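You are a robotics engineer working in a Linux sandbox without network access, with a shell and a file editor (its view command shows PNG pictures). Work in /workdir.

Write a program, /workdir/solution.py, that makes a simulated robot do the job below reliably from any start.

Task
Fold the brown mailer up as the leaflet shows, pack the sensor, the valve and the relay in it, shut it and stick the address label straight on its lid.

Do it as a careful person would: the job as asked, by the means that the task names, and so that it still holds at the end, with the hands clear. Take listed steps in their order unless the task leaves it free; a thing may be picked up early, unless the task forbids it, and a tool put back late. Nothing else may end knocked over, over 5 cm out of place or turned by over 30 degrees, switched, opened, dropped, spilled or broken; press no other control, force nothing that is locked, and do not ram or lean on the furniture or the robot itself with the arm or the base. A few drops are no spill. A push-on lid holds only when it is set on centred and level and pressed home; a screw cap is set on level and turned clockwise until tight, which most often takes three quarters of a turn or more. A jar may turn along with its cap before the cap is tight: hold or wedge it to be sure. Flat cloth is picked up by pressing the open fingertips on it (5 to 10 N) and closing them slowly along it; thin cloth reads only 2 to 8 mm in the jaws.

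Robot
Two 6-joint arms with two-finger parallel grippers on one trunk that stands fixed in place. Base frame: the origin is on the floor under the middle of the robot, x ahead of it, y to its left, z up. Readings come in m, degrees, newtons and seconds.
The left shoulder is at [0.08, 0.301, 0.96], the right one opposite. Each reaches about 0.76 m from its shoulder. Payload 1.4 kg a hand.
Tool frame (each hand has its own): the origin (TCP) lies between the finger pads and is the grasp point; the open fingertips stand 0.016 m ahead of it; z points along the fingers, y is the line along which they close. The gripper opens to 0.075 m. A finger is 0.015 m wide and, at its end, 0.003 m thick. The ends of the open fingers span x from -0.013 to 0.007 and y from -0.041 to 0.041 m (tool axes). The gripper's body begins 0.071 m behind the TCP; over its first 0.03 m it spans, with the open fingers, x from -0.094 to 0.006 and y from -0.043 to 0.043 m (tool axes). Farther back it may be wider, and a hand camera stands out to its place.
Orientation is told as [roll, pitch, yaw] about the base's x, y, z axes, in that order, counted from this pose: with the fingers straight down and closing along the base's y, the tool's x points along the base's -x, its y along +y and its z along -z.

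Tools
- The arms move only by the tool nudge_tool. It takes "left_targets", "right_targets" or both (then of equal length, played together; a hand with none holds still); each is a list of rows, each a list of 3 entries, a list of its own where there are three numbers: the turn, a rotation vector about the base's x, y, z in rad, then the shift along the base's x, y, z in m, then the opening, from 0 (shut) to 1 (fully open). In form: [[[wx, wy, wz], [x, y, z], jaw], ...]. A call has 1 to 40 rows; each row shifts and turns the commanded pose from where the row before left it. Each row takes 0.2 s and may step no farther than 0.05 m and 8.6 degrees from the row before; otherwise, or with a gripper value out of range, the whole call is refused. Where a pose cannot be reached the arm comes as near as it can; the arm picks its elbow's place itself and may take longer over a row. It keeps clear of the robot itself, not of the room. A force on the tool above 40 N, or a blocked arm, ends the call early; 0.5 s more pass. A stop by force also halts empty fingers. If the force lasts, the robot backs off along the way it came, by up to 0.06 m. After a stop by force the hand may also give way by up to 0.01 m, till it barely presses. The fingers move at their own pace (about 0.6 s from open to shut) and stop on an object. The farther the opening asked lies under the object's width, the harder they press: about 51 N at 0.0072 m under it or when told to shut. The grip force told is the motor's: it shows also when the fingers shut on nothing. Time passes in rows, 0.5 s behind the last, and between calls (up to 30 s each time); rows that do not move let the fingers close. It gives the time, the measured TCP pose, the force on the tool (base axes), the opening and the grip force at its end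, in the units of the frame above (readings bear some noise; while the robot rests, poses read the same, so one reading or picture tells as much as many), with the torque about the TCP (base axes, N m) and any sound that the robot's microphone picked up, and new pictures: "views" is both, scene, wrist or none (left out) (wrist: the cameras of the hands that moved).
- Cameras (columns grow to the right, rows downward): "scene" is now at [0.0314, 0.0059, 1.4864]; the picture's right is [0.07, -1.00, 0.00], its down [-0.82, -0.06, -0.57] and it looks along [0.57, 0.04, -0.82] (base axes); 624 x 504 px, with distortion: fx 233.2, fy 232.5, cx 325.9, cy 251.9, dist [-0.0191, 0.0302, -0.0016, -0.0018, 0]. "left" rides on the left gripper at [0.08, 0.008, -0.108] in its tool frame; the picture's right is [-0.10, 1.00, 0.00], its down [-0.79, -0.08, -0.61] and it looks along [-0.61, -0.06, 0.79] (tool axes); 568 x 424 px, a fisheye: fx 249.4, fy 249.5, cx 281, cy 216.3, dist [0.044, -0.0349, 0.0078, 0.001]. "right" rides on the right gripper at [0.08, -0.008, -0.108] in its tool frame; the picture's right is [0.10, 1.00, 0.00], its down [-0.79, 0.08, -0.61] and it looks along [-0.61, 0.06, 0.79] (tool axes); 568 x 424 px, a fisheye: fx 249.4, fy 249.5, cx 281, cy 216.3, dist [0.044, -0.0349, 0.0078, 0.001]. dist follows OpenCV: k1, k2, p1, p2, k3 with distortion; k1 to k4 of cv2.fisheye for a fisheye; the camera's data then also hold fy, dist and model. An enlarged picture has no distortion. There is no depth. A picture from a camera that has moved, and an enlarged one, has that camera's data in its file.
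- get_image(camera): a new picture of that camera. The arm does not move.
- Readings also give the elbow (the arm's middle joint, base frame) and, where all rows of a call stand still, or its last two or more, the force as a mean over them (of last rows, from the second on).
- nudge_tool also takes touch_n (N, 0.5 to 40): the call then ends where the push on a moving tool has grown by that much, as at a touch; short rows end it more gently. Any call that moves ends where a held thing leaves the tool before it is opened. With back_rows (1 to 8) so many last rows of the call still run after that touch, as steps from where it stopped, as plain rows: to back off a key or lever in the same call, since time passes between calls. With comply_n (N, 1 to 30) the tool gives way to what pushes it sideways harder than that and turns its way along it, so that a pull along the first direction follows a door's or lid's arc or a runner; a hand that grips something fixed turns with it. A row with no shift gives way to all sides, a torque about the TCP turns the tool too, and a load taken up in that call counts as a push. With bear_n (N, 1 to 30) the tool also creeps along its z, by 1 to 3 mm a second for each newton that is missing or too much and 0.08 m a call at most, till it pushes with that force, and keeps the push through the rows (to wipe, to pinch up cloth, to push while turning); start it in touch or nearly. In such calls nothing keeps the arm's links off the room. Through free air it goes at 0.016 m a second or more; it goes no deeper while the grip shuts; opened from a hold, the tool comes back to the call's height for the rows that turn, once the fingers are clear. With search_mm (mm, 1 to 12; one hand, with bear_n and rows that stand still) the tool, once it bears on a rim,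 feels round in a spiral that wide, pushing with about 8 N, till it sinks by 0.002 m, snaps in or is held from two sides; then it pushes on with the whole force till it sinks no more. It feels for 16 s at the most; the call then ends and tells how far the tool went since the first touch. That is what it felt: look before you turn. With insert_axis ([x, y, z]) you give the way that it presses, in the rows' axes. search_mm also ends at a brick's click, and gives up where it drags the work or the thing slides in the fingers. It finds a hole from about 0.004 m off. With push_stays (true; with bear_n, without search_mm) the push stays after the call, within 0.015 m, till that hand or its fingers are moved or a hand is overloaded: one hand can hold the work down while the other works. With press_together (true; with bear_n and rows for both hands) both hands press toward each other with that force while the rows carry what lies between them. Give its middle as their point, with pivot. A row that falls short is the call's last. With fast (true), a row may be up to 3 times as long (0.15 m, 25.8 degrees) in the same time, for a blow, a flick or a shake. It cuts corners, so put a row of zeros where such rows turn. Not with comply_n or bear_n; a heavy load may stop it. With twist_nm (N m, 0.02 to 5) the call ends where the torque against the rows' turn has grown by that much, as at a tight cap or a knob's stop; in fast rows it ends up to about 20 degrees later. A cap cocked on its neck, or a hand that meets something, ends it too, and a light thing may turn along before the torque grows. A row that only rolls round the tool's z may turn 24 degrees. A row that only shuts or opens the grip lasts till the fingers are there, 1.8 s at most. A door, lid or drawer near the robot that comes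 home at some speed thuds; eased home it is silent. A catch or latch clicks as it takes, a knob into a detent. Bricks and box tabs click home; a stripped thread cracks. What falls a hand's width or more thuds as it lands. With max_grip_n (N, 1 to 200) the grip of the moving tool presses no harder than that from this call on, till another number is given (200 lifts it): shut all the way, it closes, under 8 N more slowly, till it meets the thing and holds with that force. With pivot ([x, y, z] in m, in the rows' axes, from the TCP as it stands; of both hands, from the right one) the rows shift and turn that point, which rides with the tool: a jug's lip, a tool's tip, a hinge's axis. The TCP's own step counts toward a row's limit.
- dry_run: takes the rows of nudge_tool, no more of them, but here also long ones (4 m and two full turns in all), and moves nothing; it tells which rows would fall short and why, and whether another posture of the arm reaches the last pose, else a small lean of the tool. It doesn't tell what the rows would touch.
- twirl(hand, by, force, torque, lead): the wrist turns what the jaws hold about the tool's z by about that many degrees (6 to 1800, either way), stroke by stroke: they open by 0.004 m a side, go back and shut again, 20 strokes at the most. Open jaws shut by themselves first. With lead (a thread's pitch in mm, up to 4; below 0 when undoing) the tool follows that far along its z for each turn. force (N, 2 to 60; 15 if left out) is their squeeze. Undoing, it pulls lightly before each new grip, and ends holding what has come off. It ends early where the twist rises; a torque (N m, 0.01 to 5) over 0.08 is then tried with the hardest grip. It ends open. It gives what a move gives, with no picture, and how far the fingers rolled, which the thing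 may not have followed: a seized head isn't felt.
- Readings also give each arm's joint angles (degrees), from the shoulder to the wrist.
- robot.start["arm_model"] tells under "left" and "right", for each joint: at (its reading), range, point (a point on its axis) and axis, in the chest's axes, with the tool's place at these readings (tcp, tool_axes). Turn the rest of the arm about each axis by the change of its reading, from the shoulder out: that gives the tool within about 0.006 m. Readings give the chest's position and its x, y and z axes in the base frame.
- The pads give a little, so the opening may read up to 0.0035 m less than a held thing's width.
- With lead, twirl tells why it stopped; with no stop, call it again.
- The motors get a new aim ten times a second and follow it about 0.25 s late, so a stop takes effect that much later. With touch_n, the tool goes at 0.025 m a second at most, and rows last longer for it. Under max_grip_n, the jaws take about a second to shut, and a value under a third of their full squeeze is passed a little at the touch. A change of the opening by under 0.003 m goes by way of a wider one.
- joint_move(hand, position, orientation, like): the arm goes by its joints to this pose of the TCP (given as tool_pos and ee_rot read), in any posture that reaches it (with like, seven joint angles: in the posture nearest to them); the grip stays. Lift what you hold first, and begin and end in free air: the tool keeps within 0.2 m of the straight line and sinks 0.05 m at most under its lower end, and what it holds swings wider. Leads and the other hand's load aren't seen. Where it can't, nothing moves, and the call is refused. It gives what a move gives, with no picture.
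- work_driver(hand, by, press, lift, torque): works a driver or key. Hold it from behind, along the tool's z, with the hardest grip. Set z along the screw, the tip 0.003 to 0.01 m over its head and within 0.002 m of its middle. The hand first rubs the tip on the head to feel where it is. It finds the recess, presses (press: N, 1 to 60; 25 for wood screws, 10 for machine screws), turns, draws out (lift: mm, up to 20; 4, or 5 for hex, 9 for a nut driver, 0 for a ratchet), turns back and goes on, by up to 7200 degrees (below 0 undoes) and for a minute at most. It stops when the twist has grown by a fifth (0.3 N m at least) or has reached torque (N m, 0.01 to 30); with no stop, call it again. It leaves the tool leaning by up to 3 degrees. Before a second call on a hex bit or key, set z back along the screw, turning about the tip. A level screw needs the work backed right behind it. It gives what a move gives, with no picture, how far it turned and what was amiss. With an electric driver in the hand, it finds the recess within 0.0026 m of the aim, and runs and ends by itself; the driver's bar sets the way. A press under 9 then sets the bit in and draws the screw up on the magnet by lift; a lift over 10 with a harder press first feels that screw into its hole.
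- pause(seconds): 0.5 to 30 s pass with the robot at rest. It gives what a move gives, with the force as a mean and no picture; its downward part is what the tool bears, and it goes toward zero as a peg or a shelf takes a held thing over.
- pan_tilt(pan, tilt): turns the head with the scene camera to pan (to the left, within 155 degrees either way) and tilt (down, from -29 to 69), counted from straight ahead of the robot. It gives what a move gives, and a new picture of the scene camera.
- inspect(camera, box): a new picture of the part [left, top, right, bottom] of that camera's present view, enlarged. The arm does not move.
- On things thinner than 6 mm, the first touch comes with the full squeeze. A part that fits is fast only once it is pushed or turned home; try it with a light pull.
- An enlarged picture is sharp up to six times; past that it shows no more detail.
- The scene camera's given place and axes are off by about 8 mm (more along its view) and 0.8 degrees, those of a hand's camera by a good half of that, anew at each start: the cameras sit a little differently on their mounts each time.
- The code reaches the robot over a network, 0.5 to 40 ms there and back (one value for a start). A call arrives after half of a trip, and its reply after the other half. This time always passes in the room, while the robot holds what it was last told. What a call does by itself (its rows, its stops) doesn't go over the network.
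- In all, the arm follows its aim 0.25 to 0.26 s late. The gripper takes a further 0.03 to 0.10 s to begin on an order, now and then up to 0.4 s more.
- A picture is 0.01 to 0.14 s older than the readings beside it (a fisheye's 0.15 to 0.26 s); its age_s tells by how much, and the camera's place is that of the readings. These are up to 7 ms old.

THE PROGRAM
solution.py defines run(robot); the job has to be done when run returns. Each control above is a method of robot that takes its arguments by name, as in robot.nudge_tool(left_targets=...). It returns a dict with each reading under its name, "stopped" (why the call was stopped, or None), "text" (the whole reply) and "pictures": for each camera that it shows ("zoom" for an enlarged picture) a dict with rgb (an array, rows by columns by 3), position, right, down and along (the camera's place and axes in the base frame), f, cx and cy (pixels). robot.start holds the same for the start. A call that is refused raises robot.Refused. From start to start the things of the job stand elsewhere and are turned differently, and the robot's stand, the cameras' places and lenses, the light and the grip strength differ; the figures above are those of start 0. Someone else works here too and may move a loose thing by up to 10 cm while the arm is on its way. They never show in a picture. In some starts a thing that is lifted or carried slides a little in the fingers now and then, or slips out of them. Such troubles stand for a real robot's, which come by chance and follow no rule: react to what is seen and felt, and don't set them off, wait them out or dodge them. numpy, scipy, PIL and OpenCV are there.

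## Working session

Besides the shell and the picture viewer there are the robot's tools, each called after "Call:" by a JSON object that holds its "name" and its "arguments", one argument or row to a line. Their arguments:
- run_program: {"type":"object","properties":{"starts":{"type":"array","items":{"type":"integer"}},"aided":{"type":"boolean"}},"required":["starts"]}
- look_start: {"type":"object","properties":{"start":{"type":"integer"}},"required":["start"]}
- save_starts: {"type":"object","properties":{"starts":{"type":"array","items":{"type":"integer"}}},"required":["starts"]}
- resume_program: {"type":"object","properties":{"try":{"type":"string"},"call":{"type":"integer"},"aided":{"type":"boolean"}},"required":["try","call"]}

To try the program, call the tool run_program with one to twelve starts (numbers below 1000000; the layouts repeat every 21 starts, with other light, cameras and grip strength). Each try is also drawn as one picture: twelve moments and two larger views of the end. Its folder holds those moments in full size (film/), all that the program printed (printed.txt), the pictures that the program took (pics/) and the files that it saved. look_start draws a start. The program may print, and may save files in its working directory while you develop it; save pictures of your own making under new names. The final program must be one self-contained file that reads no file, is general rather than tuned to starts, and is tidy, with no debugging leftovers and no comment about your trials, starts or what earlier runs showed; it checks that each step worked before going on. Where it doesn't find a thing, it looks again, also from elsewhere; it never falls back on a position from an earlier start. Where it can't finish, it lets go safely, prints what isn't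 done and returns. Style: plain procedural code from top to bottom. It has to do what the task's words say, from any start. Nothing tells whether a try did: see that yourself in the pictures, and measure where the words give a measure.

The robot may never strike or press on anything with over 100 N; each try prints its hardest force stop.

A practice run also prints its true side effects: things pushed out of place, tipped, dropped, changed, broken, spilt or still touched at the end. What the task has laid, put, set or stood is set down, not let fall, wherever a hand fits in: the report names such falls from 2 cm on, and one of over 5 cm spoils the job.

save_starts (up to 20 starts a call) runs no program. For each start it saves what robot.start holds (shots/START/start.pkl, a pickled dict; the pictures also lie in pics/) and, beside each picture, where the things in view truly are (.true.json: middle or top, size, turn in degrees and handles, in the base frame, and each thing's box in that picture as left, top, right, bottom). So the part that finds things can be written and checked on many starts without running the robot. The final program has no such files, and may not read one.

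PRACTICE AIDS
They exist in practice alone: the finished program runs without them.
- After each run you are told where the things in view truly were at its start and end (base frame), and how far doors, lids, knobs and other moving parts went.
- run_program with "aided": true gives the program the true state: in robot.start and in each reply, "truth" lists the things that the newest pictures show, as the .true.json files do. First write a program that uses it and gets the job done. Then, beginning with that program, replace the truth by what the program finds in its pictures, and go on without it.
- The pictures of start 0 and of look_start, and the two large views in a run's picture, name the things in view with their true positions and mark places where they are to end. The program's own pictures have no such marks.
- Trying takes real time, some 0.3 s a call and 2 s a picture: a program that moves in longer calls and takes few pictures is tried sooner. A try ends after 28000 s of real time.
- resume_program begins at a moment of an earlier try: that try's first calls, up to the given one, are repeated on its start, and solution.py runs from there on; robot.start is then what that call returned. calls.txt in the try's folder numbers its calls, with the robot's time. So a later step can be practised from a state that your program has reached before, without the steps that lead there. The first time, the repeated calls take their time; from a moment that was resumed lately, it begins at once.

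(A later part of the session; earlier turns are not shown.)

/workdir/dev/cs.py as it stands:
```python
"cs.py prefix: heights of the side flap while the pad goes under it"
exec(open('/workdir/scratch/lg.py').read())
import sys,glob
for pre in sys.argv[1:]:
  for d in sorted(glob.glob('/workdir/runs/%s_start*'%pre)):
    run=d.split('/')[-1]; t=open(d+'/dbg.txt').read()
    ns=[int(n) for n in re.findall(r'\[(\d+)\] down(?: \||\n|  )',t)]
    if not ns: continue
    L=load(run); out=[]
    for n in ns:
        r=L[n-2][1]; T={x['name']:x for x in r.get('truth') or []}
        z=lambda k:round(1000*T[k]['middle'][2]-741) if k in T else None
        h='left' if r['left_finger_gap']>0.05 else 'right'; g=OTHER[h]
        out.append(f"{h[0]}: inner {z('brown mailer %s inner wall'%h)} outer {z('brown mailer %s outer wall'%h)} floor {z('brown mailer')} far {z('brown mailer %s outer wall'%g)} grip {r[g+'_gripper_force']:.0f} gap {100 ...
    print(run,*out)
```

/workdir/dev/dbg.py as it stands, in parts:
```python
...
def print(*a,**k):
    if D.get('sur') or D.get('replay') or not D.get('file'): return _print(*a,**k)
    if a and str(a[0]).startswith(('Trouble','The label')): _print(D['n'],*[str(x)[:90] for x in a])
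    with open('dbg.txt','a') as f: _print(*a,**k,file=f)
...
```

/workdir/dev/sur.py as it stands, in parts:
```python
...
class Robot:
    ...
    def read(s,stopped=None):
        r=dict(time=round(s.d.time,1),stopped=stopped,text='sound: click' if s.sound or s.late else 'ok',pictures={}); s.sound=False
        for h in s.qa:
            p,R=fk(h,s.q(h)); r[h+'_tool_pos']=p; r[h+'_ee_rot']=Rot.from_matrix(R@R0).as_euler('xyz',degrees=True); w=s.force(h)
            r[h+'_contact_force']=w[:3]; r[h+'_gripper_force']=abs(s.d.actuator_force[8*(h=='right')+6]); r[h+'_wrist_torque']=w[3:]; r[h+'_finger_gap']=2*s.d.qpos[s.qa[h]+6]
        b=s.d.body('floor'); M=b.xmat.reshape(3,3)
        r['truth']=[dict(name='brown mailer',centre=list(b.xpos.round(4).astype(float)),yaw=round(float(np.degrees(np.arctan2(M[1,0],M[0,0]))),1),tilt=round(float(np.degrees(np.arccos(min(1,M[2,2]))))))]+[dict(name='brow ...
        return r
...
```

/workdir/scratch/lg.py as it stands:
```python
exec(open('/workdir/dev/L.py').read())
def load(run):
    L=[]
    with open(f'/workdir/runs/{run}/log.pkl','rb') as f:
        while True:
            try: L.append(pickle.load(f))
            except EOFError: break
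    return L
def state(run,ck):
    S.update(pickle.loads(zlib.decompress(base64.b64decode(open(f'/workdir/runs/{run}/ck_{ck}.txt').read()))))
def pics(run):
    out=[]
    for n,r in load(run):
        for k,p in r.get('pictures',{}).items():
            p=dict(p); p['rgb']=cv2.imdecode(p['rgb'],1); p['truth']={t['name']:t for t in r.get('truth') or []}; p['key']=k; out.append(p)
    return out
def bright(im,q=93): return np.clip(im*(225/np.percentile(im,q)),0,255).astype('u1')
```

```bash
cd /workdir; cat src/e_find.py; python3 - <<'E'
exec(open('/workdir/scratch/lg.py').read())
L=load('070_start26')
for n,r in L[:3]:
    for t in (r.get('truth') or [])[:40]:
        print({k:v for k,v in t.items() if k!='box'})
    if r.get('truth'): break
E
```

```text
# ---------------------------------------------------------------- finding the mailer, and where the hands truly are

MOUNT = {'left': twist(np.array([79.8, 7.9, -107.3, -28.43, -31.37, 91.77])),
         'right': twist(np.array([79.8, -7.9, -107.3, -30.55, -27.72, 81.10]))}
FRONT_ANGLES = np.arange(50, 101)
FINGER_EDGE = np.array([(6.5, 44.5, -8), (6, 40, 16), (6, 37.5, 16), (-6, 37.5, 16), (-27, 38, -8)])


def picture(camera):
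    call('pause', seconds=0.5)
    return prepare(dict(call('get_image', camera=camera)['pictures'][camera]))


def scene_camera(pic):
    return camera_pose(pic) @ S['scene']


def hand_camera(h):
    return tool_pose(h) @ S[h]['mount']


def enlarged(place, half):
    """An enlarged picture of what the scene camera sees round a place."""
    view = S['view']
    p = at(inv(scene_camera(view)), place)
    u, v = project(view, p)
    size = view['f'] * half / p[2]
    height, width = view['rgb'].shape[:2]
    box = np.clip([u - size, v - 0.8 * size, u + size, v + 0.8 * size], 0, [width - 1, height - 1] * 2)
    return prepare(dict(call('inspect', camera='scene', box=[int(b) for b in box])['pictures']['zoom']))


def from_above(pic, camera, image, height=0, scale=3):
    """An image of a camera laid on the table's plane; rows run along x and columns along y, scale mm each."""
    x, y = np.mgrid[100:900:scale, -700:700:scale].astype(float)
    return sample(image, project(pic, at(inv(camera), np.stack([x, y, np.full_like(x, TABLE + height)], -1))))


def find_blank(pic):
    """The pose of the flat blank, by trying its shape at every turn."""
    brown = from_above(pic, scene_camera(pic), pic['brown'], scale=5)
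    brown = np.pad(2 * brown - 1, 70, constant_values=-1)
    best = (-1e9, None)
    for yaw in range(0, 360, 4):
        shape = np.zeros((141, 141), np.float32)
        for _, _, _, outline in PANELS.values():
            corners = np.array(outline) @ turn(Z, yaw)[:2, :2].T / 5 + 70
            cv2.fillPoly(shape, [np.round(corners[:, ::-1]).astype(np.int32)], 1)
        _, score, _, (j, i) = cv2.minMaxLoc(cv2.matchTemplate(brown, shape, cv2.TM_CCORR))
        if score / shape.sum() > best[0]:
            best = (score / shape.sum(), flat_pose(100 + 5 * i, -700 + 5 * j, yaw))
    return best[1] if best[0] > 0.3 else None


def fit_mount(h, pic):
    """The hand camera's place on the hand, from the open fingertips in front of the card."""
    rgb = pic['rgb'].astype(np.float32)
    red = rgb[..., 0] - 0.8 * rgb[..., 2]
    t = np.r_[np.arange(0.1, 0.95, 0.07), 1.3, 1.5, 1.7, np.arange(3.1, 3.95, 0.07)]
    edge = np.column_stack([np.interp(t, range(5), c) for c in FINGER_EDGE.T])
    ahead = np.column_stack([np.interp(t + 0.01, range(5), c) for c in FINGER_EDGE.T])
    edge, ahead = (np.vstack([e, e * [1, -1, 1]]) for e in (edge, ahead))
    v = np.zeros(3)

    def pixels(v, points=edge):
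        return project(pic, at(inv(shift(v) @ MOUNT[h]), points))

    for reach in (14, 10, 5, 3, 3):
        px = pixels(v)
        normal = unit(pixels(v, ahead) - px)[:, ::-1] * [-1, 1] * np.sign(edge[:, 1:2])
        steps = np.arange(-reach, reach + 0.1, 0.25)
        line = px[:, None] + steps[:, None] * normal[:, None]
        rise = (sample(red, line + normal[:, None]) - sample(red, line - normal[:, None])).clip(0)
        rise *= (rise > 0.6 * rise.max(1, keepdims=True)) & (abs(steps - steps[rise.argmax(1), None]) < 2)
        good = rise.max(1) > 0.4 * np.percentile(rise.max(1), 80)
        found = px + normal * ((rise @ steps) / (rise.sum(1) + 1e-9))[:, None]
        fit = least_squares(lambda v: np.r_[np.sum((pixels(v) - found) * normal, 1)[good], v / 10], v,
                            loss='cauchy', f_scale=reach / 5)
        v = fit.x
    return shift(v) @ MOUNT[h] if (abs(fit.fun) < 1).sum() > 0.7 * len(edge) else None


def sight(pic, camera, box):
    """The flat blank's pose in a camera, from a guess that may be some degrees off."""
    pivot = shift(0, 0, -200 if 'dist' in pic else 0)

    def explain(v):
        return [inv(camera @ pivot @ twist(v) @ inv(pivot)) @ box], {}

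    v, share = fit_outline([pic], explain, [15] * 3 + [4] * 3, (40, 40, 30, 20, 12, 7, 4, 3, 3))
    return explain(v)[0][0] if share > 0.5 else None


def find_mailer():
    """Finds the flat blank with the scene camera, and by it that camera's true height and tilt."""
    for pan, tilt in ((0, 58), (15, 50), (-15, 64)):
        S['view'] = prepare(dict(call('pan_tilt', pan=pan, tilt=tilt)['pictures']['scene']))
        box = find_blank(S['view'])
        if box is None:
            continue
        pic = enlarged(at(box, [0, 70, 0]), 330)
        T = sight(pic, scene_camera(pic), box)
        if T is not None:
            S['box'] = box
            return pic, T
    raise Failed('the flat mailer is not to be seen')


def calibrate(scene_pic, scene_sight):
    """Finds the offsets of all joints and the cameras' true places from views of the flat blank."""
    views = []
    centre = at(S['box'], [0, 30, 0])
    for h, s in SIDE.items():
        mounts = []
        for yaw, lean, height in ((20, (0, 0), 70), (80, (0, -0.3), 90), (-35, (0.3, -0.2), 100), (45, (0.1, 0), 60)):
            frame = flat_pose(np.clip(centre[0], 380, 440), s * max(s * centre[1] + 20, -30), -s * yaw)
            travel(**{h: [aim([-40, 0, height], [lean[0], s * lean[1], -1], Y, frame=frame, jaw=OPEN)]})
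            pic = picture(h)
            mounts.append(fit_mount(h, pic))
            T = sight(pic, hand_camera(h), S['box'])
            if T is not None:
                views.append((h, read_joints(h), T))
        travel(**{h: [aside(h)]})
        mounts = [m for m in mounts if m is not None]
        if not mounts or sum(v[0] == h for v in views) < 2:
            raise Failed('the %s camera does not show the blank and the fingers' % h)
        S[h]['mount'] = shift(np.median([m[:3, 3] for m in mounts], 0) - MOUNT[h][:3, 3]) @ MOUNT[h]

    def misses(v):
        box = S['box'] @ flat_pose(*v[:3], 0)
        scene = inv(camera_pose(scene_pic)) @ box @ inv(scene_sight)
        out = [scene[:3, 3] / 6, rotvec(scene) / 0.5, v[3:] / 2]
        for h, q, T in views:
            seen = box @ inv(S[h]['mount'] @ T)
            told = forward(h, q + (v[3:9] if h == 'left' else v[9:]))
            out += [(seen - told)[:3, 3] / 1.5, rotvec(seen @ inv(told)) / [0.4, 0.4, 0.8], (seen - forward(h, q))[:3, 3] / 10]
        return np.concatenate(out)

    fit = least_squares(misses, np.zeros(15), loss='soft_l1')
    v = fit.x
    S['box'] = S['box'] @ flat_pose(*v[:3], 0)
    S['scene'] = inv(camera_pose(scene_pic)) @ S['box'] @ inv(scene_sight)
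    for h, offsets in (('left', v[3:9]), ('right', v[9:])):
        S[h]['offsets'] = offsets
        S[h]['way'] = way(forward(h, S[h]['q'] + offsets))
    debug('calibration', v[3:9], v[9:], [S[h]['mount'][:3, 3] - MOUNT[h][:3, 3] for h in SIDE], round(np.sqrt(np.mean(fit.fun ** 2)), 2), len(views))


def look(h=None, moved=3, unsure=None, half=290, needed=True):
    """Updates the mailer's pose and unsure folds from the scene camera, or these and the hand's pose from its camera.

    Returns the share of the outline that fits; a needed look fails where that is small.
    """
    unsure = unsure or {}
    pic = S['picture'] = picture(h) if h else enlarged(at(S['box'], [0, 40, 60]), half)
    if h:
        S[h]['local'] = np.zeros(6)
    camera = tool_pose(h) if h else scene_camera(pic)

    def state(v):
        folds = {**S['folds'], **{name: S['folds'].get(name, 0) + a for name, a in zip(unsure, v[9:])}}
        return S['box'] @ flat_pose(*v[:3], 0), folds

    def explain(v):
        box, folds = state(v)
        return [inv(twist_at(camera, v[3:9]) @ S[h]['mount'] if h else camera @ twist(v[3:9])) @ box], folds

    own = np.array([1.5, 1.5, 2, 0.6, 0.6, 1] if h else [0.3] * 3 + [0.03] * 3)
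    share, v = 0, None
    for far, loose in ((moved, 1), (moved, 5)) if h else ((moved, 1), (20, 1), (50, 1)):
        spread = np.r_[far, far, min(far / 2.5, 12), loose * own, list(unsure.values())]
        fit = (fit_outline([pic], explain, spread, (30, 20) * (loose > 1) + (20, 12, 7, 4, 3, 3)) if h else
               fit_outline([pic], explain, spread, (12, 7, 4, 3, 3), fit_shape(pic, explain, spread)))
        if v is None or fit[1] > share + 0.1:
            v, share = fit
        if share > (0.8 if h else 0.6):
            break
    debug('look', h or '', v[:3], v[3:9] if h else dict(zip(unsure, [round(state(v)[1][k]) for k in unsure])), round(share, 2), overlay=(pic, explain(v)[0][0], state(v)[1]))
    if share > 0.4:
        S['box'], S['folds'] = state(v)
        if h:
            S[h]['local'] = v[3:9]
    if h:
        S[h]['way'] = {**S[h]['way'], 'pose': twist_at(forward(h, S[h]['q'] + S[h]['offsets']), S[h]['local'] - S[h]['trim'])}
    require(share > 0.4 or not needed, 'the mailer does not look as it should')
    return share


def choose(unsure, *guesses):
    """Looks with each of some guesses at the folds, and keeps the one that fits best."""
    box, folds, fits = S['box'], S['folds'], []
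    for guess in guesses:
        S.update(box=box, folds=folds | guess)
        fits.append((look(moved=15, unsure=unsure, needed=False), S['box'], S['folds']))
    share, S['box'], S['folds'] = max(fits, key=lambda fit: fit[0])
    require(share > 0.4, 'the mailer does not look as it should')


def see_fold(name, edges, angles):
    """Measures a fold by the cut edges of its panel in the last picture; tells whether they show."""
    T = inv(scene_camera(S['picture'])) @ S['box']
    plain = np.array([min(fluting(S['picture'], T, {**S['folds'], name: a}, name, edge) for edge in edges) for a in angles])
    if plain.max() > 0.07:
        S['folds'][name] = angles[(plain > 0.85 * plain.max()) & (abs(angles - angles[plain.argmax()]) < 7)].mean()
    debug('edge', name, round(plain.max(), 2), fold(name))
    return plain.max() > 0.07


def front_edge(h):
    return [(-15 * SIDE[h], -124), (-85 * SIDE[h], -124)]


def see_front_wall():
    if not see_fold('front', [front_edge(h) for h in SIDE], FRONT_ANGLES):
        choose(dict(front=8, front_earL=10, front_earR=10), {}, dict(front=0, front_earL=0, front_earR=0))
    return fold('front')


def see_front_ear(h):
    edge = [(-SIDE[h] * x, -y) for x, y in ((100, 120.5), (120, 120.5), (141, 108.7))]
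    see_fold('front_ear' + LETTER[h], [edge], np.arange(-60, 121, 3))
    return fold('front_ear' + LETTER[h])


def flap_shows(h):
    """Whether the last picture shows card beside a side wall."""
    points = [[(-SIDE[h] * x, y, 0) for x in (120, 130, 140)] for y in range(-40, 41, 10)]
    return sample(S['picture']['brown'], project(S['picture'], at(inv(scene_camera(S['picture'])) @ S['box'], points))).mean() > 0.3


{'name': 'brown mailer', 'centre': [0.375, -0.156, 0.741], 'size': [0.186, 0.118, 0.003], 'yaw': -58.0, 'tilt': 0, 'foot_top_z': [0.74, 0.743]}
{'name': 'sensor', 'centre': [0.358, 0.171, 0.748], 'size': [0.064, 0.042, 0.017], 'yaw': 119.0, 'tilt': 0, 'foot_top_z': [0.74, 0.757]}
{'name': 'brown mailer inside', 'top': [0.378, -0.154, 0.743], 'size': [0.142, 0.091], 'yaw': -58.0}
{'name': 'valve', 'centre': [0.507, 0.277, 0.749], 'size': [0.084, 0.027, 0.018], 'yaw': -22.0, 'tilt': 0, 'foot_top_z': [0.74, 0.758]}
{'name': 'relay', 'centre': [0.504, 0.167, 0.75], 'size': [0.042, 0.028, 0.021], 'yaw': 134.0, 'tilt': 0, 'foot_top_z': [0.74, 0.761]}
{'name': 'address label', 'centre': [0.546, -0.409, 0.815], 'size': [0.06, 0.09, 0.0], 'yaw': -54.0, 'tilt': 0, 'foot_top_z': [0.814, 0.816]}
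{'name': 'brown mailer right front ear', 'centre': [0.36, -0.302, 0.741], 'handles': [[0.374, -0.318, 0.741]], 'moves': 'turns', 'axis': [-0.85, -0.53, 0.0], 'pivot': [0.344, -0.281, 0.741], 'now': -0.0, 'shut_open': [90.0, 0.0]}
{'name': 'brown mailer front wall', 'centre': [0.297, -0.204, 0.741], 'moves': 'turns', 'axis': [-0.53, 0.85, 0.0], 'pivot': [0.325, -0.187, 0.741], 'now': 0.0, 'shut_open': [90.0, 0.0]}
{'name': 'brown mailer right wall top', 'centre': [0.46, -0.293, 0.741], 'moves': 'turns', 'axis': [-0.85, -0.53, 0.0], 'pivot': [0.458, -0.29, 0.741], 'now': 0.0, 'shut_open': [90.0, 0.0]}
{'name': 'brown mailer right inner wall', 'centre': [0.479, -0.323, 0.741], 'handles': [[0.492, -0.344, 0.741]], 'moves': 'turns', 'axis': [-0.85, -0.53, 0.0], 'pivot': [0.462, -0.296, 0.741], 'now': 0.0, 'shut_open': [90.0, 0.0]}
{'name': 'brown mailer right outer wall', 'centre': [0.441, -0.263, 0.741], 'moves': 'turns', 'axis': [-0.85, -0.53, 0.0], 'pivot': [0.424, -0.235, 0.741], 'now': -0.0, 'shut_open': [90.0, 0.0]}
{'name': 'label feeder', 'centre': [0.576, -0.387, 0.777], 'size': [0.12, 0.118, 0.075], 'yaw': -54.0, 'tilt': 0, 'foot_top_z': [0.74, 0.815]}
{'name': 'brown mailer left front ear', 'centre': [0.237, -0.105, 0.741], 'handles': [[0.229, -0.085, 0.741]], 'moves': 'turns', 'axis': [0.85, 0.53, 0.0], 'pivot': [0.249, -0.128, 0.741], 'now': -0.0, 'shut_open': [90.0, 0.0]}
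```

```bash
cd /workdir; cat dev/mk.sh dev/e32.py; cat runs/071_start79/printed.txt; grep -n "stop" runs/071_start79/calls.txt | head; wc -l runs/071_start79/calls.txt; ls runs/071_start79/pics | tail -40
```

```text
#!/bin/bash
# mk.sh prog.py [run:checkpoint ...]
cd /workdir; cat src/[a-y]_*.py dev/dbg.py $1 > solution.py; shift
python3 - "$@" >> solution.py <<'P'
import sys,pickle,zlib,base64
out={}
for a in sys.argv[1:]:
    run,ck=a.split(':'); t=open(f'runs/{run}/ck_{ck}.txt').read(); n=int(open(f'runs/{run}/ck_{ck}.n').read())
    out[pickle.loads(zlib.decompress(base64.b64decode(t)))['reply']['time']]=(t,n); print(run,'call',n,file=sys.stderr)
print('STATE=',out or None)
P
python3 -m py_compile solution.py
def run(robot):
    D['file']=True
    if STATE: restore(robot)
    else: begin(robot); S['step']=0
    while S['step']<len(STEPS):
        what,*a=STEPS[S['step']]
        if not attempt(*a):
            _print('FAILED in',what,'call',D['n'])
            try: withdraw()
            except Exception: print(traceback.format_exc())
            return
        S['step']+=1; checkpoint('%02d'%S['step']); print('   done:',what)
        if S['step']==globals().get('UNTIL'): break
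Trouble: a side wall does not stay down
Trouble: a side wall does not stay down
Trouble: a side wall does not stay down
Trouble: a side wall does not stay down
Not done: the second side wall, placing the box, packing the valve, packing the relay, packing the sensor, placing the packed box, the wings, squaring the wings, the tuck flap, shutting the lid, the label
313 runs/071_start79/calls.txt
229_right.json
229_right.png
237_zoom.json
237_zoom.png
240_right.json
240_right.png
250_zoom.json
250_zoom.png
257_zoom.json
257_zoom.png
263_zoom.json
263_zoom.png
266_zoom.json
266_zoom.png
273_zoom.json
273_zoom.png
276_zoom.json
276_zoom.png
282_zoom.json
282_zoom.png
287_zoom.json
287_zoom.png
301_zoom.json
301_zoom.png
304_left.json
304_left.png
338_zoom.json
338_zoom.png
342_zoom.json
342_zoom.png
344_zoom.json
344_zoom.png
349_zoom.json
349_zoom.png
351_zoom.json
351_zoom.png
355_zoom.json
355_zoom.png
357_zoom.json
357_zoom.png
```

```bash
cd /workdir; sed -i "s/\['middle'\]/['centre']/" dev/cs.py; python3 dev/cs.py 069 070; grep -n "" runs/070_start26/dbg.txt | grep -n -i "down\|up \|done" | head -40; sed -n 255,313p runs/071_start79/calls.txt | cut -c1-200
```

```text
069_start23 r: inner 48 outer 48 floor 48 far 48 grip 61 gap 2.2; r: inner 35 outer 33 floor 1 far 1 grip 60 gap 2.2; l: inner 45 outer 46 floor 48 far 83 grip 60 gap 2.0; r: inner 34 outer 33 floor 0 far 33 grip 2 gap 30.5;
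069_start27 l: inner 43 outer 42 floor 43 far 44 grip 54 gap 2.2; r: inner None outer 1 floor 0 far 33 grip 2 gap 30.4; r: inner 53 outer 53 floor 55 far 88 grip 54 gap 1.9; r: inner 36 outer 33 floor 0 far 33 grip 54 gap 1.9;
069_start29 l: inner 49 outer 47 floor 47 far 48 grip 58 gap 2.0; r: inner None outer 1 floor 0 far 33 grip 2 gap 30.8; r: inner 27 outer 31 floor 42 far 83 grip 58 gap 2.4; r: inner 36 outer 33 floor 0 far 33 grip 58 gap 2.4;
069_start32 l: inner 43 outer 43 floor 44 far 45 grip 56 gap 2.3; r: inner None outer 1 floor 0 far 33 grip 2 gap 30.5; r: inner 52 outer 52 floor 54 far 88 grip 56 gap 2.0; r: inner 35 outer 33 floor 0 far 33 grip 56 gap 2.0;
069_start33 l: inner 47 outer 47 floor 48 far 49 grip 59 gap 2.0; r: inner None outer 1 floor 1 far 33 grip 2 gap 30.4; r: inner 50 outer 51 floor 52 far 86 grip 59 gap 2.0; r: inner 35 outer 33 floor 1 far 33 grip 59 gap 2.3;
069_start35 l: inner 46 outer 46 floor 47 far 48 grip 50 gap 2.2; r: inner None outer 1 floor 1 far 33 grip 23 gap 25.9;
069_start39 l: inner 46 outer 46 floor 47 far 47 grip 50 gap 2.2; r: inner None outer 1 floor 0 far 33 grip 1 gap 31.0; r: inner 51 outer 52 floor 53 far 86 grip 50 gap 2.1; r: inner 35 outer 33 floor 0 far 33 grip 50 gap 2.1;
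069_start42 r: inner 46 outer 46 floor 46 far 47 grip 51 gap 2.4; r: inner 35 outer 33 floor 0 far 1 grip 51 gap 2.1; l: inner 47 outer 48 floor 50 far 84 grip 51 gap 2.3; r: inner 34 outer 33 floor 0 far 33 grip 2 gap 30.6;
069_start46 l: inner 42 outer 45 floor 48 far 51 grip 53 gap 1.9; r: inner None outer 1 floor 0 far 33 grip 25 gap 33.3;
069_start5 l: inner 48 outer 47 floor 47 far 48 grip 60 gap 2.0; r: inner None outer 1 floor 0 far 33 grip 2 gap 30.2; r: inner 51 outer 51 floor 53 far 87 grip 60 gap 2.3; r: inner 35 outer 33 floor 0 far 33 grip 61 gap 2.3;
069_start55 l: inner 48 outer 48 floor 48 far 49 grip 58 gap 2.3; r: inner None outer 1 floor 0 far 33 grip 2 gap 28.6; r: inner 53 outer 53 floor 54 far 87 grip 57 gap 1.8; r: inner 35 outer 33 floor 0 far 33 grip 59 gap 1.8;
070_start26 l: inner 49 outer 47 floor 46 far 47 grip 60 gap 2.1; r: inner None outer 1 floor 0 far 33 grip 2 gap 33.2; r: inner 52 outer 52 floor 54 far 87 grip 60 gap 2.3; r: inner 36 outer 33 floor 0 far 33 grip 60 gap 2.3;
070_start34 l: inner 46 outer 46 floor 47 far 48 grip 58 gap 2.2; r: inner None outer 1 floor 1 far 33 grip 2 gap 30.7; r: inner 52 outer 52 floor 53 far 87 grip 58 gap 2.4; r: inner 35 outer 33 floor 0 far 33 grip 58 gap 2.4;
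070_start44 r: inner 36 outer 40 floor 45 far 51 grip 60 gap 2.2; r: inner 35 outer 33 floor 1 far 1 grip 60 gap 2.2; l: inner 47 outer 47 floor 49 far 83 grip 60 gap 2.2; r: inner 34 outer 33 floor 0 far 33 grip 2 gap 30.5;
070_start45 l: inner 46 outer 44 floor 45 far 47 grip 54 gap 2.3; r: inner None outer 1 floor 0 far 33 grip 2 gap 30.1; r: inner 51 outer 52 floor 53 far 87 grip 55 gap 2.2; r: inner 36 outer 33 floor 0 far 33 grip 55 gap 2.2;
070_start48 l: inner 44 outer 43 floor 43 far 45 grip 54 gap 1.8; r: inner None outer 1 floor 1 far 33 grip 1 gap 30.2; r: inner 51 outer 52 floor 54 far 88 grip 54 gap 2.2; r: inner 37 outer 33 floor 0 far 33 grip 54 gap 2.2;
070_start52 l: inner 41 outer 41 floor 42 far 43 grip 58 gap 2.2; r: inner None outer 1 floor 0 far 33 grip 1 gap 30.6; r: inner 51 outer 52 floor 53 far 87 grip 58 gap 2.0; r: inner 36 outer 33 floor 0 far 33 grip 58 gap 2.0;
070_start54 l: inner 46 outer 45 floor 46 far 48 grip 58 gap 2.0; r: inner None outer 1 floor 1 far 33 grip 1 gap 30.3; r: inner 49 outer 49 floor 50 far 84 grip 59 gap 2.3; r: inner 36 outer 33 floor 0 far 33 grip 59 gap 2.3;
070_start56 l: inner 45 outer 45 floor 46 far 47 grip 50 gap 2.3; r: inner None outer 1 floor 1 far 33 grip 2 gap 30.6; r: inner 53 outer 53 floor 54 far 87 grip 50 gap 2.4; r: inner 35 outer 33 floor 0 far 33 grip 50 gap 2.4;
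070_start58 r: inner 49 outer 49 floor 49 far 49 grip 55 gap 1.9; r: inner 35 outer 33 floor 1 far 1 grip 55 gap 2.0; l: inner 49 outer 50 floor 52 far 86 grip 55 gap 2.3; r: inner 34 outer 33 floor 0 far 33 grip 2 gap 30.8;
070_start60 l: inner 46 outer 45 floor 46 far 47 grip 50 gap 2.2; r: inner None outer 1 floor 1 far 33 grip 1 gap 30.2; r: inner 53 outer 53 floor 53 far 86 grip 50 gap 2.3; r: inner 35 outer 33 floor 1 far 33 grip 50 gap 2.3;
070_start63 r: inner 48 outer 48 floor 48 far 48 grip 51 gap 2.2; r: inner 35 outer 33 floor 1 far 1 grip 51 gap 1.9; l: inner 49 outer 49 floor 50 far 84 grip 51 gap 2.4; r: inner 34 outer 33 floor 0 far 33 grip 2 gap 30.4;
070_start67 l: inner 47 outer 47 floor 49 far 50 grip 53 gap 2.2; r: inner None outer 1 floor 0 far 33 grip 1 gap 30.4; r: inner 49 outer 49 floor 50 far 83 grip 53 gap 2.2; r: inner 36 outer 33 floor 0 far 33 grip 52 gap 2.2;
10:10:   done: finding the things
18:18:[45] down l at [-280.4  442.7   14.8] miss [ 1.8 -0.4  1.3] rot [ 0.4 -0.   0.2] F [0.7 1.1 3.7] gap 27.0 grip 60
29:29:[63] down l at [-380.5  283.2   12.6] miss [-0.2 -1.9 -0.9] rot [-0.1  0.2 -0.4] F [-0.6  0.1  3.5] gap 41.0 grip 60
38:38:   done: placing the blank
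46:46:   done: the left back ear
57:57:   done: the front wall
65:65:   done: the right back ear
72:72:   done: the left front ear
79:79:   done: the right front ear
81:81:[191] down | Linner=6 Rfrontear=91 Lwalltop=6 front=91 Louter=11 Router=1 Lfrontear=91 Lbackear=90 Rbackear=95 box[-5. -7.  3.] y1 t1
82:82:[192] up [ 1.7 -0.5 -0.2] | Linner=13 Rfrontear=91 front=91 Lwalltop=16 Router=1 Louter=90 Lfrontear=91 Lbackear=90 Rbackear=95 box[-5. -7.  3.] y1 t1
85:85:   done: the first side flap
97:97:[228] up [ 6.2 -9.  -2.9] | Rbackear=89 Linner=4 Lwalltop=7 Rfrontear=91 Louter=90 Lbackear=90 box[-1.  1.  2.] y0 t0
99:99:[230] down [-2.5 -3.5 -2.4] 33.2 | Linner=56 Louter=90 Rbackear=91 Lbackear=90 Lwalltop=98 Lfrontear=91 Rfrontear=91 box[ 2. -1.  1.] y1 t0
100:100:[231] down | Linner=55 Louter=90 Rbackear=91 Lbackear=90 Lwalltop=98 Lfrontear=91 Rfrontear=91 box[ 2. -1.  2.] y1 t0
108:108:   done: the first side wall
110:110:[248] down | Rinner=6 Rwalltop=6 Lfrontear=90 front=91 Linner=92 Lwalltop=87 Louter=90 Router=12 Lbackear=90 Rfrontear=91 box[ 1. -5.  2.] y-0 t0
111:111:[249] up [-1.8 -0.  -0. ] | Rinner=11 Lfrontear=90 front=91 Rwalltop=13 Linner=92 Lwalltop=87 Louter=90 Router=90 Lbackear=90 box[ 1. -5.  2.] y-0 t0
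112:112:[252] up [-7.5 -8.5 -2.3] | Rinner=6 Lfrontear=90 Rwalltop=7 front=91 Linner=92 Lwalltop=87 Louter=90 Router=90 Rbackear=91 box[ 1. -5.  2.] y-0 t0
114:114:[254] down [ 2.8 -7.3 -6. ] 30.5 | Rinner=68 Router=90 Rbackear=90 Rwalltop=90 Rfrontear=91 Lfrontear=90 front=91 Linner=92 Lwalltop=87 Louter=90 box[ 1. -4.  1.] y-0 t0
115:115:[255] down | Rinner=68 Router=90 Rbackear=90 Rwalltop=90 Rfrontear=91 Lfrontear=90 front=91 Linner=92 Lwalltop=87 Louter=90 box[ 1. -4.  1.] y-0 t0
124:124:   done: the second side wall
127:127:   done: placing the box
152:152:[298] down l at [-49.6   8.1  23.2] miss [-1.6  0.1  2.9] rot [-0.1  0.8  0.3] F [-0.1 -0.5  3.6] gap 26.5 grip 60
159:159:   done: packing the valve
166:166:[319] down l at [53.3  6.4 22.3] miss [5.3 0.4 2. ] rot [ 0.3 -1.6 -0.5] F [-3.2 -1.9  0.2] gap 27.3 grip 60
172:172:   done: packing the relay
179:179:[340] down l at [ 2.   6.4 20.2] miss [2.  0.4 3.7] rot [ 0.5 -0.4 -0.2] F [-0.6 -1.   3.4] gap 41.0 grip 60
185:185:   done: packing the sensor
187:187:   done: placing the packed box
192:192:   done: the wings
208:208:   done: squaring the wings
215:215:   done: the tuck flap
224:224:[426] steer [-1.7 -1.7 -1. ] down 1.8 for 49 felt 48 | tuckflap=107 Rwalltop=88 Rlidwing=92 lid=57 Rfrontear=90 Router=90 Rinner=92 Rbackear=90 front=91 Llidwing=89 box[-4.  4.  1.] y-0 t0
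225:225:[427] steer [-2.7 -2.2 -1.8] down 2.0 for 57 felt 56 | tuckflap=106 Rwalltop=88 Rlidwing=92 lid=65 Rfrontear=90 Router=90 Rinner=92 Rbackear=90 front=91 Llidwing=89 box[-4.  4.  1.] y-0 t0
226:226:[428] steer [-3.  -3.3 -2.6] down 2.1 for 65 felt 65 | tuckflap=103 Rwalltop=88 Rlidwing=92 Rfrontear=90 lid=73 Router=90 Rinner=92 front=91 Rbackear=90 Llidwing=89 box[-4.  4.  1.] y-0 t0
227:227:[429] steer [-2.5 -0.1  2.9] down 2.1 for 73 felt 68 | tuckflap=108 Rwalltop=88 Rlidwing=92 lid=78 Rfrontear=90 Router=90 Rinner=92 front=91 Rbackear=90 Llidwing=89 box[-4.  4.  1.] y-0 t0
239:239:   done: shutting the lid
263:263:   done: the label
255 482.2 s nudge_tool
256 485.1 s nudge_tool
257 488.9 s nudge_tool
258 488.9 s inspect
259 492.5 s nudge_tool
260 493.5 s pause
261 493.5 s get_image
262 496.7 s nudge_tool
263 497.4 s nudge_tool
264 498.1 s nudge_tool
265 498.9 s nudge_tool
266 501.2 s nudge_tool
267 504.3 s nudge_tool
268 508.5 s nudge_tool
269 511.5 s nudge_tool
270 513.8 s nudge_tool
271 517.8 s nudge_tool
272 520.3 s nudge_tool
273 522.5 s nudge_tool
274 523.6 s nudge_tool
275 525.3 s nudge_tool
276 526.4 s nudge_tool
277 528.9 s nudge_tool
278 530.0 s nudge_tool
279 532.1 s nudge_tool
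280 533.2 s nudge_tool
281 534.8 s nudge_tool
282 536.8 s nudge_tool
283 539.5 s nudge_tool
284 541.6 s nudge_tool
285 542.7 s nudge_tool
286 544.2 s nudge_tool
287 545.7 s nudge_tool
288 548.4 s nudge_tool
289 550.5 s nudge_tool
290 552.9 s nudge_tool
291 556.2 s nudge_tool
292 559.7 s nudge_tool
293 559.7 s inspect
294 561.8 s nudge_tool
295 562.7 s nudge_tool
296 563.4 s nudge_tool
297 563.4 s inspect
298 564.4 s nudge_tool
299 564.4 s inspect
300 566.4 s nudge_tool
301 567.3 s nudge_tool
302 568.0 s nudge_tool
303 568.0 s inspect
304 568.9 s nudge_tool
305 569.0 s inspect
306 571.0 s nudge_tool
307 572.1 s nudge_tool
308 572.9 s nudge_tool
309 572.9 s inspect
310 573.9 s nudge_tool
311 573.9 s inspect
312 575.9 s nudge_tool
313 576.8 s nudge_tool
```

```bash
cd /workdir; cat dev/dbg.py | head -80; sed 's/^def run/UNTIL=10\ndef run/' dev/e32.py > dev/e33.py; dev/mk.sh dev/e33.py; cat dev/sub.py
```

```text
def overlay(pic,T,folds,up=1):
    im=cv2.resize(pic['rgb'],None,fx=up,fy=up,interpolation=cv2.INTER_CUBIC); im=np.clip(im*(225/np.percentile(im,95)),0,255).astype('u1').copy(); poses=panel_poses(folds)
    for name,(rim,_) in RIMS.items():
        p=project(pic,at(T@poses[name],rim.mean(0))); cv2.polylines(im,[(np.clip((p+.5)*up-.5,-3000,3000)*8).astype('i4')],True,(255,0,255),1,cv2.LINE_AA,3)
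    for p in match(pic,T,folds,3)[2]: cv2.circle(im,tuple(((p+.5)*up).astype(int)),1,(0,255,0),-1)
    return im
def sheet(I,cols=3,w=None,out='/workdir/scratch/m.png'):
    w=w or I[0].shape[1]; h=int(w*I[0].shape[0]/I[0].shape[1]); I=[cv2.resize(i,(w,h),interpolation=cv2.INTER_AREA) for i in I]; I+=[I[0]*0]*(-len(I)%cols)
    cv2.imwrite(out,np.vstack([np.hstack(I[i:i+cols]) for i in range(0,len(I),cols)])[...,::-1])
import pickle,zlib,base64,traceback,time
np.set_printoptions(precision=1,suppress=True,linewidth=200)
D=dict(n=0,k=0,truth={})
_call=call
def call(name,**kw):
    r=_call(name,**kw); D['n']+=1
    if not D.get('sur') and not D.get('replay'):
        with open('log.pkl','ab') as f: pickle.dump((name,{**r,'pictures':{k:{**p,'rgb':cv2.imencode('.png',p['rgb'])[1]} for k,p in (r.get('pictures') or {}).items()}}),f)
    if r.get('truth'): D['truth']={t['name'].replace('brown mailer ',''):t for t in r['truth']}; D['tn']=D['n']
    ex=[l for l in r.get('text','').split('\n') if l and name=='nudge_tool' and not l.startswith(('left_','right_','time','chest','head','left joint','right joint','stops so far'))]
    if ex: print('  !',D['n'],ex)
    return r
_ov=overlay
def debug(*a,overlay=None):
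    print('[%d]'%D['n'],*a,end='')
    if overlay and 'rgb' in overlay[0]:
        cv2.imwrite('o%03d.jpg'%D['n'],_ov(*overlay)[...,::-1])
        pickle.dump(({k:v for k,v in overlay[0].items() if k not in('brown','pale','warm','valid','red')},*overlay[1:]),open('o%03d.pkl'%D['n'],'wb'))
    print(' '+truths() if D.get('tn')==D['n'] else '')
def truths():
    T=D['truth']; o=' '.join('%s=%.0f'%(k.replace('left ','L').replace('right ','R').replace(' wall','').replace(' ',''),v['now']) for k,v in T.items() if abs(v.get('now',0))>0.7)
    if 'brown mailer' in T: t=T['brown mailer']; o+=' box%s y%.0f t%d'%(at(inv(S['box']),np.array(t['centre'])*1000).round(0),wrap(t['yaw']-heading(S['box'])),t['tilt'])
    return '| '+o
def rep(h,tag=''):
    print('[%d]'%D['n'],tag,h[0],'at',where(h),'miss',miss(h),'rot',S['box'][:3,:3].T@rotvec(tool_pose(h)@inv(S[h]['way']['pose'])),'F',S['box'][:3,:3].T@S['reply'][h+'_contact_force'],'gap %.1f grip %.0f'%(gap(h),S['reply'][h+'_gripper_force']))
def peek(tag='',cam='scene',c=(0,0,30),half=170):
    if D.get('sur'): call('inspect')
    elif cam=='scene': p=enlarged(at(S['box'],c),half)
    else: p=picture(cam)
    debug(tag)
    if not D.get('sur') and not D.get('replay'): cv2.imwrite('o%03d.jpg'%D['n'],np.clip(p['rgb'][...,::-1]*(225/np.percentile(p['rgb'],95)),0,255).astype("u1"))
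def checkpoint(name):
    st={k:v for k,v in S.items() if k not in('robot','reply','view','picture')}; st['view']={k:(v if k!='rgb' else np.zeros(v.shape,'u1')) for k,v in S['view'].items() if k not in('brown','pale','warm','valid','red')}
    st['reply']={k:v for k,v in S['reply'].items() if k not in('pictures','truth')}
    open('ck_%s.txt'%name,'w').write(base64.b64encode(zlib.compress(pickle.dumps(st))).decode()); print('CHECKPOINT',name,'call',D['n'],'t',S['reply']['time'])
    open('ck_%s.n'%name,'w').write(str(D['n']))
def restore(robot):
    t,n=STATE[min(STATE,key=lambda t:abs(t-robot.start['time']))]; S.update(pickle.loads(zlib.decompress(base64.b64decode(t)))); S['robot']=robot; D['n']=n
_print=print
def print(*a,**k):
    if D.get('sur') or D.get('replay') or not D.get('file'): return _print(*a,**k)
    if a and str(a[0]).startswith(('Trouble','The label')): _print(D['n'],*[str(x)[:90] for x in a])
    with open('dbg.txt','a') as f: _print(*a,**k,file=f)
def parts_truth():
    T=D['truth']; b=T.get('brown mailer')
    if not b: return ''
    B=flat_pose(b['centre'][0]*1000,b['centre'][1]*1000,b['yaw'])
    return [(k[0],at(inv(B),np.array(T[k]['centre'])*1000).round().tolist(),round(wrap(T[k]['yaw']-b['yaw'])),round(T[k]['tilt'])) for k in PARTS if k in T and np.linalg.norm(np.subtract(T[k]['centre'],b['centre']))<0.15]

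_move=move
def move(step=30,rest=0,options=None,**ways):
    for h,ws in ways.items():
        m=min((margin(h,w['pose']),i) for i,w in enumerate(ws))
        if m[0]<-1: print('  margin',D['n']+1,h,round(m[0]),m[1],joints_for(h,ws[m[1]]['pose']).round())
    return _move(step,rest,options,**ways)

def label_truth():
    T=D['truth']; b=T.get('brown mailer'); l=[v for k,v in T.items() if 'label' in k and 'feed' not in k]
    if not b or not l: return ''
    return at(inv(flat_pose(b['centre'][0]*1000,b['centre'][1]*1000,b['yaw'])),np.array(l[0]['centre'])*1000),round(wrap(l[0]['yaw']-b['yaw'],90),1),l[0].get('tilt')
PEEK=False
def sub(f,*pairs):
    s=open(f).read()
    for a,b in zip(pairs[::2],pairs[1::2]):
        assert s.count(a)==1,(f,a,s.count(a)); s=s.replace(a,b)
    open(f,'w').write(s)
```

Call:
{"name": "run_program", "arguments": {
  "starts": [79,84],
  "aided": true
}}

```text
start 79: the program ran to its end; ended at 478 s after 246 calls; force stops 1, the hardest at 40 N; side effects: none; picture: runs/072_start79/film.png
truly, at the start (base frame, m): brown mailer middle [0.309, 0.081, 0.741], turned -77.0 degrees; sensor middle [0.476, 0.338, 0.748], turned -85.0 degrees; brown mailer inside top [0.313, 0.082, 0.743], turned -77.0 degrees; valve middle [0.293, 0.368, 0.749], turned 66.0 degrees; relay middle [0.398, 0.353, 0.75], turned -64.0 degrees; address label middle [0.533, -0.23, 0.815], turned -115.0 degrees; brown mailer front wall middle [0.221, 0.06, 0.741], turned to 0.0 degrees (shut 90.0, open 0.0); brown mailer right front ear middle [0.249, -0.053, 0.741], turned to -0.0 degrees (shut 90.0, open 0.0); brown mailer right outer wall middle [0.339, -0.042, 0.741], turned to -0.0 degrees (shut 90.0, open 0.0); brown mailer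 right wall top middle [0.347, -0.076, 0.741], turned to 0.0 degrees (shut 90.0, open 0.0); brown mailer left inner wall middle [0.263, 0.273, 0.741], turned to 0.0 degrees (shut 90.0, open 0.0); brown mailer left back ear middle [0.37, 0.215, 0.741], turned to 0.0 degrees (shut 90.0, open 0.0); brown mailer left wall top middle [0.272, 0.238, 0.741], turned to 0.0 degrees (shut 90.0, open 0.0); brown mailer back wall middle [0.398, 0.102, 0.741], turned to -0.0 degrees (shut 90.0, open 0.0); brown mailer right inner wall middle [0.355, -0.111, 0.741], turned to 0.0 degrees (shut 90.0, open 0.0); brown mailer right back ear middle [0.424, -0.011, 0.741], turned to 0.0 degrees (shut 90.0, open 0.0)
truly, at the end (base frame, m): brown mailer middle [0.367, 0.051, 0.741], turned -93.0 degrees; sensor middle [0.476, 0.338, 0.748], turned -85.0 degrees; brown mailer inside top [0.371, 0.05, 0.743], turned -93.0 degrees; valve middle [0.293, 0.368, 0.749], turned 66.0 degrees; relay middle [0.568, 0.29, 0.75], turned 1.0 degrees; address label middle [0.533, -0.23, 0.815], turned -115.0 degrees; brown mailer left wall top middle [0.372, 0.141, 0.807], turned to 88.6 degrees (shut 90.0, open 0.0); brown mailer left lid wing middle [0.445, 0.152, 0.864], turned to 0.1 degrees (shut 90.0, open 0.0); brown mailer left front ear middle [0.34, 0.142, 0.772], turned to 89.5 degrees (shut 90.0, open 0.0); brown mailer left outer wall middle [0.373, 0.144, 0.774], turned to 89.6 degrees (shut 90.0, open 0.0); brown mailer left inner wall middle [0.372, 0.137, 0.775], turned to 90.7 degrees (shut 90.0, open 0.0); brown mailer left back ear middle [0.408, 0.138, 0.775], turned to 89.6 degrees (shut 90.0, open 0.0); label feeder middle [0.567, -0.246, 0.777], turned -115.0 degrees; brown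 mailer front wall middle [0.309, 0.054, 0.774], turned to 91.2 degrees (shut 90.0, open 0.0); brown mailer right lid wing middle [0.432, -0.06, 0.864], turned to 0.1 degrees (shut 90.0, open 0.0); brown mailer tuck flap middle [0.447, 0.046, 0.949], turned to 0.0 degrees (shut 90.0, open 0.0)
truly, parts that move: brown mailer front wall turns from 90 (shut) to 0 (open) degrees: 0 at the start, 0 to 161.9 on the way, 91.2 at the end; brown mailer right front ear turns from 90 (shut) to 0 (open) degrees: -0 at the start, -78.8 to 172 on the way, 89.5 at the end; brown mailer right outer wall turns from 90 (shut) to 0 (open) degrees: -0 at the start, -0.1 to 90.4 on the way, 89.6 at the end; brown mailer right wall top turns from 90 (shut) to 0 (open) degrees: 0 at the start, 0 to 98.6 on the way, 87.8 at the end; brown mailer left inner wall turns from 90 (shut) to 0 (open) degrees: 0 at the start, 0 to 110.9 on the way, 90.7 at the end; brown mailer left back ear turns from 90 (shut) to 0 (open) degrees: 0 at the start, 0 to 172 on the way, 89.6 at the end; brown mailer left wall top turns from 90 (shut) to 0 (open) degrees: 0 at the start, 0 to 89.3 on the way, 88.6 at the end; brown mailer back wall turns from 90 (shut) to 0 (open) degrees: -0 at the start, -0.1 to 89 on the way, 83.9 at the end

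start 84: the program ran to its end; ended at 483 s after 246 calls; force stops 0; side effects: none; picture: runs/072_start84/film.png
truly, at the start (base frame, m): brown mailer middle [0.409, 0.076, 0.741], turned -54.0 degrees; sensor middle [0.376, 0.499, 0.748], turned 24.0 degrees; brown mailer inside top [0.413, 0.078, 0.743], turned -54.0 degrees; valve middle [0.571, 0.357, 0.749], turned 37.0 degrees; relay middle [0.295, 0.419, 0.75], turned 100.0 degrees; address label middle [0.511, -0.193, 0.815], turned -111.0 degrees; brown mailer left inner wall middle [0.293, 0.235, 0.741], turned to 0.0 degrees (shut 90.0, open 0.0); brown mailer left wall top middle [0.314, 0.207, 0.741], turned to 0.0 degrees (shut 90.0, open 0.0); brown mailer left outer wall middle [0.335, 0.178, 0.741], turned to -0.0 degrees (shut 90.0, open 0.0); brown mailer left back ear middle [0.413, 0.223, 0.741], turned to 0.0 degrees (shut 90.0, open 0.0); brown mailer left front ear middle [0.268, 0.116, 0.741], turned to -0.0 degrees (shut 90.0, open 0.0); label feeder middle [0.546, -0.206, 0.777], turned -111.0 degrees; brown mailer left lid wing middle [0.493, 0.269, 0.741], turned to 0.0 degrees (shut 90.0, open 0.0); brown mailer back wall middle [0.483, 0.13, 0.741], turned to -0.0 degrees (shut 90.0, open 0.0); brown mailer right front ear middle [0.405, -0.071, 0.741], turned to -0.0 degrees (shut 90.0, open 0.0); brown mailer front wall middle [0.336, 0.022, 0.741], turned to 0.0 degrees (shut 90.0, open 0.0)
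truly, at the end (base frame, m): brown mailer middle [0.368, 0.068, 0.741], turned -86.0 degrees; sensor middle [0.376, 0.499, 0.748], turned 24.0 degrees; brown mailer inside top [0.372, 0.068, 0.743], turned -86.0 degrees; valve middle [0.571, 0.357, 0.749], turned 37.0 degrees; relay middle [0.295, 0.419, 0.75], turned 100.0 degrees; address label middle [0.511, -0.191, 0.815], turned -112.0 degrees; brown mailer left lid wing middle [0.432, 0.179, 0.864], turned to 0.1 degrees (shut 90.0, open 0.0); brown mailer left wall top middle [0.362, 0.158, 0.807], turned to 88.2 degrees (shut 90.0, open 0.0); brown mailer left front ear middle [0.33, 0.155, 0.772], turned to 89.5 degrees (shut 90.0, open 0.0); brown mailer left outer wall middle [0.361, 0.161, 0.774], turned to 89.6 degrees (shut 90.0, open 0.0); brown mailer left inner wall middle [0.362, 0.154, 0.775], turned to 91.1 degrees (shut 90.0, open 0.0); brown mailer left back ear middle [0.398, 0.16, 0.775], turned to 89.5 degrees (shut 90.0, open 0.0); brown mailer tuck flap middle [0.448, 0.074, 0.949], turned to 0.0 degrees (shut 90.0, open 0.0); brown mailer lid middle [0.44, 0.073, 0.863], turned to 0.2 degrees (shut 90.0, open 0.0); brown mailer front wall middle [0.31, 0.063, 0.774], turned to 91.1 degrees (shut 90.0, open 0.0); brown mailer back wall middle [0.431, 0.072, 0.774], turned to 84.1 degrees (shut 90.0, open 0.0)
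truly, parts that move: brown mailer left inner wall turns from 90 (shut) to 0 (open) degrees: 0 at the start, 0 to 106.6 on the way, 91.1 at the end; brown mailer left wall top turns from 90 (shut) to 0 (open) degrees: 0 at the start, 0 to 91.2 on the way, 88.2 at the end; brown mailer left outer wall turns from 90 (shut) to 0 (open) degrees: -0 at the start, -0 to 90.4 on the way, 89.6 at the end; brown mailer left back ear turns from 90 (shut) to 0 (open) degrees: 0 at the start, 0 to 172 on the way, 89.5 at the end; brown mailer left front ear turns from 90 (shut) to 0 (open) degrees: -0 at the start, -78.8 to 172 on the way, 89.5 at the end; brown mailer left lid wing turns from 90 (shut) to 0 (open) degrees: 0 at the start, 0 to 0.1 on the way, 0.1 at the end; brown mailer back wall turns from 90 (shut) to 0 (open) degrees: -0 at the start, -0.1 to 89 on the way, 84.1 at the end; brown mailer right front ear turns from 90 (shut) to 0 (open) degrees: -0 at the start, -78.8 to 172 on the way, 89.5 at the end
153 Trouble: a side flap does not stay up
```

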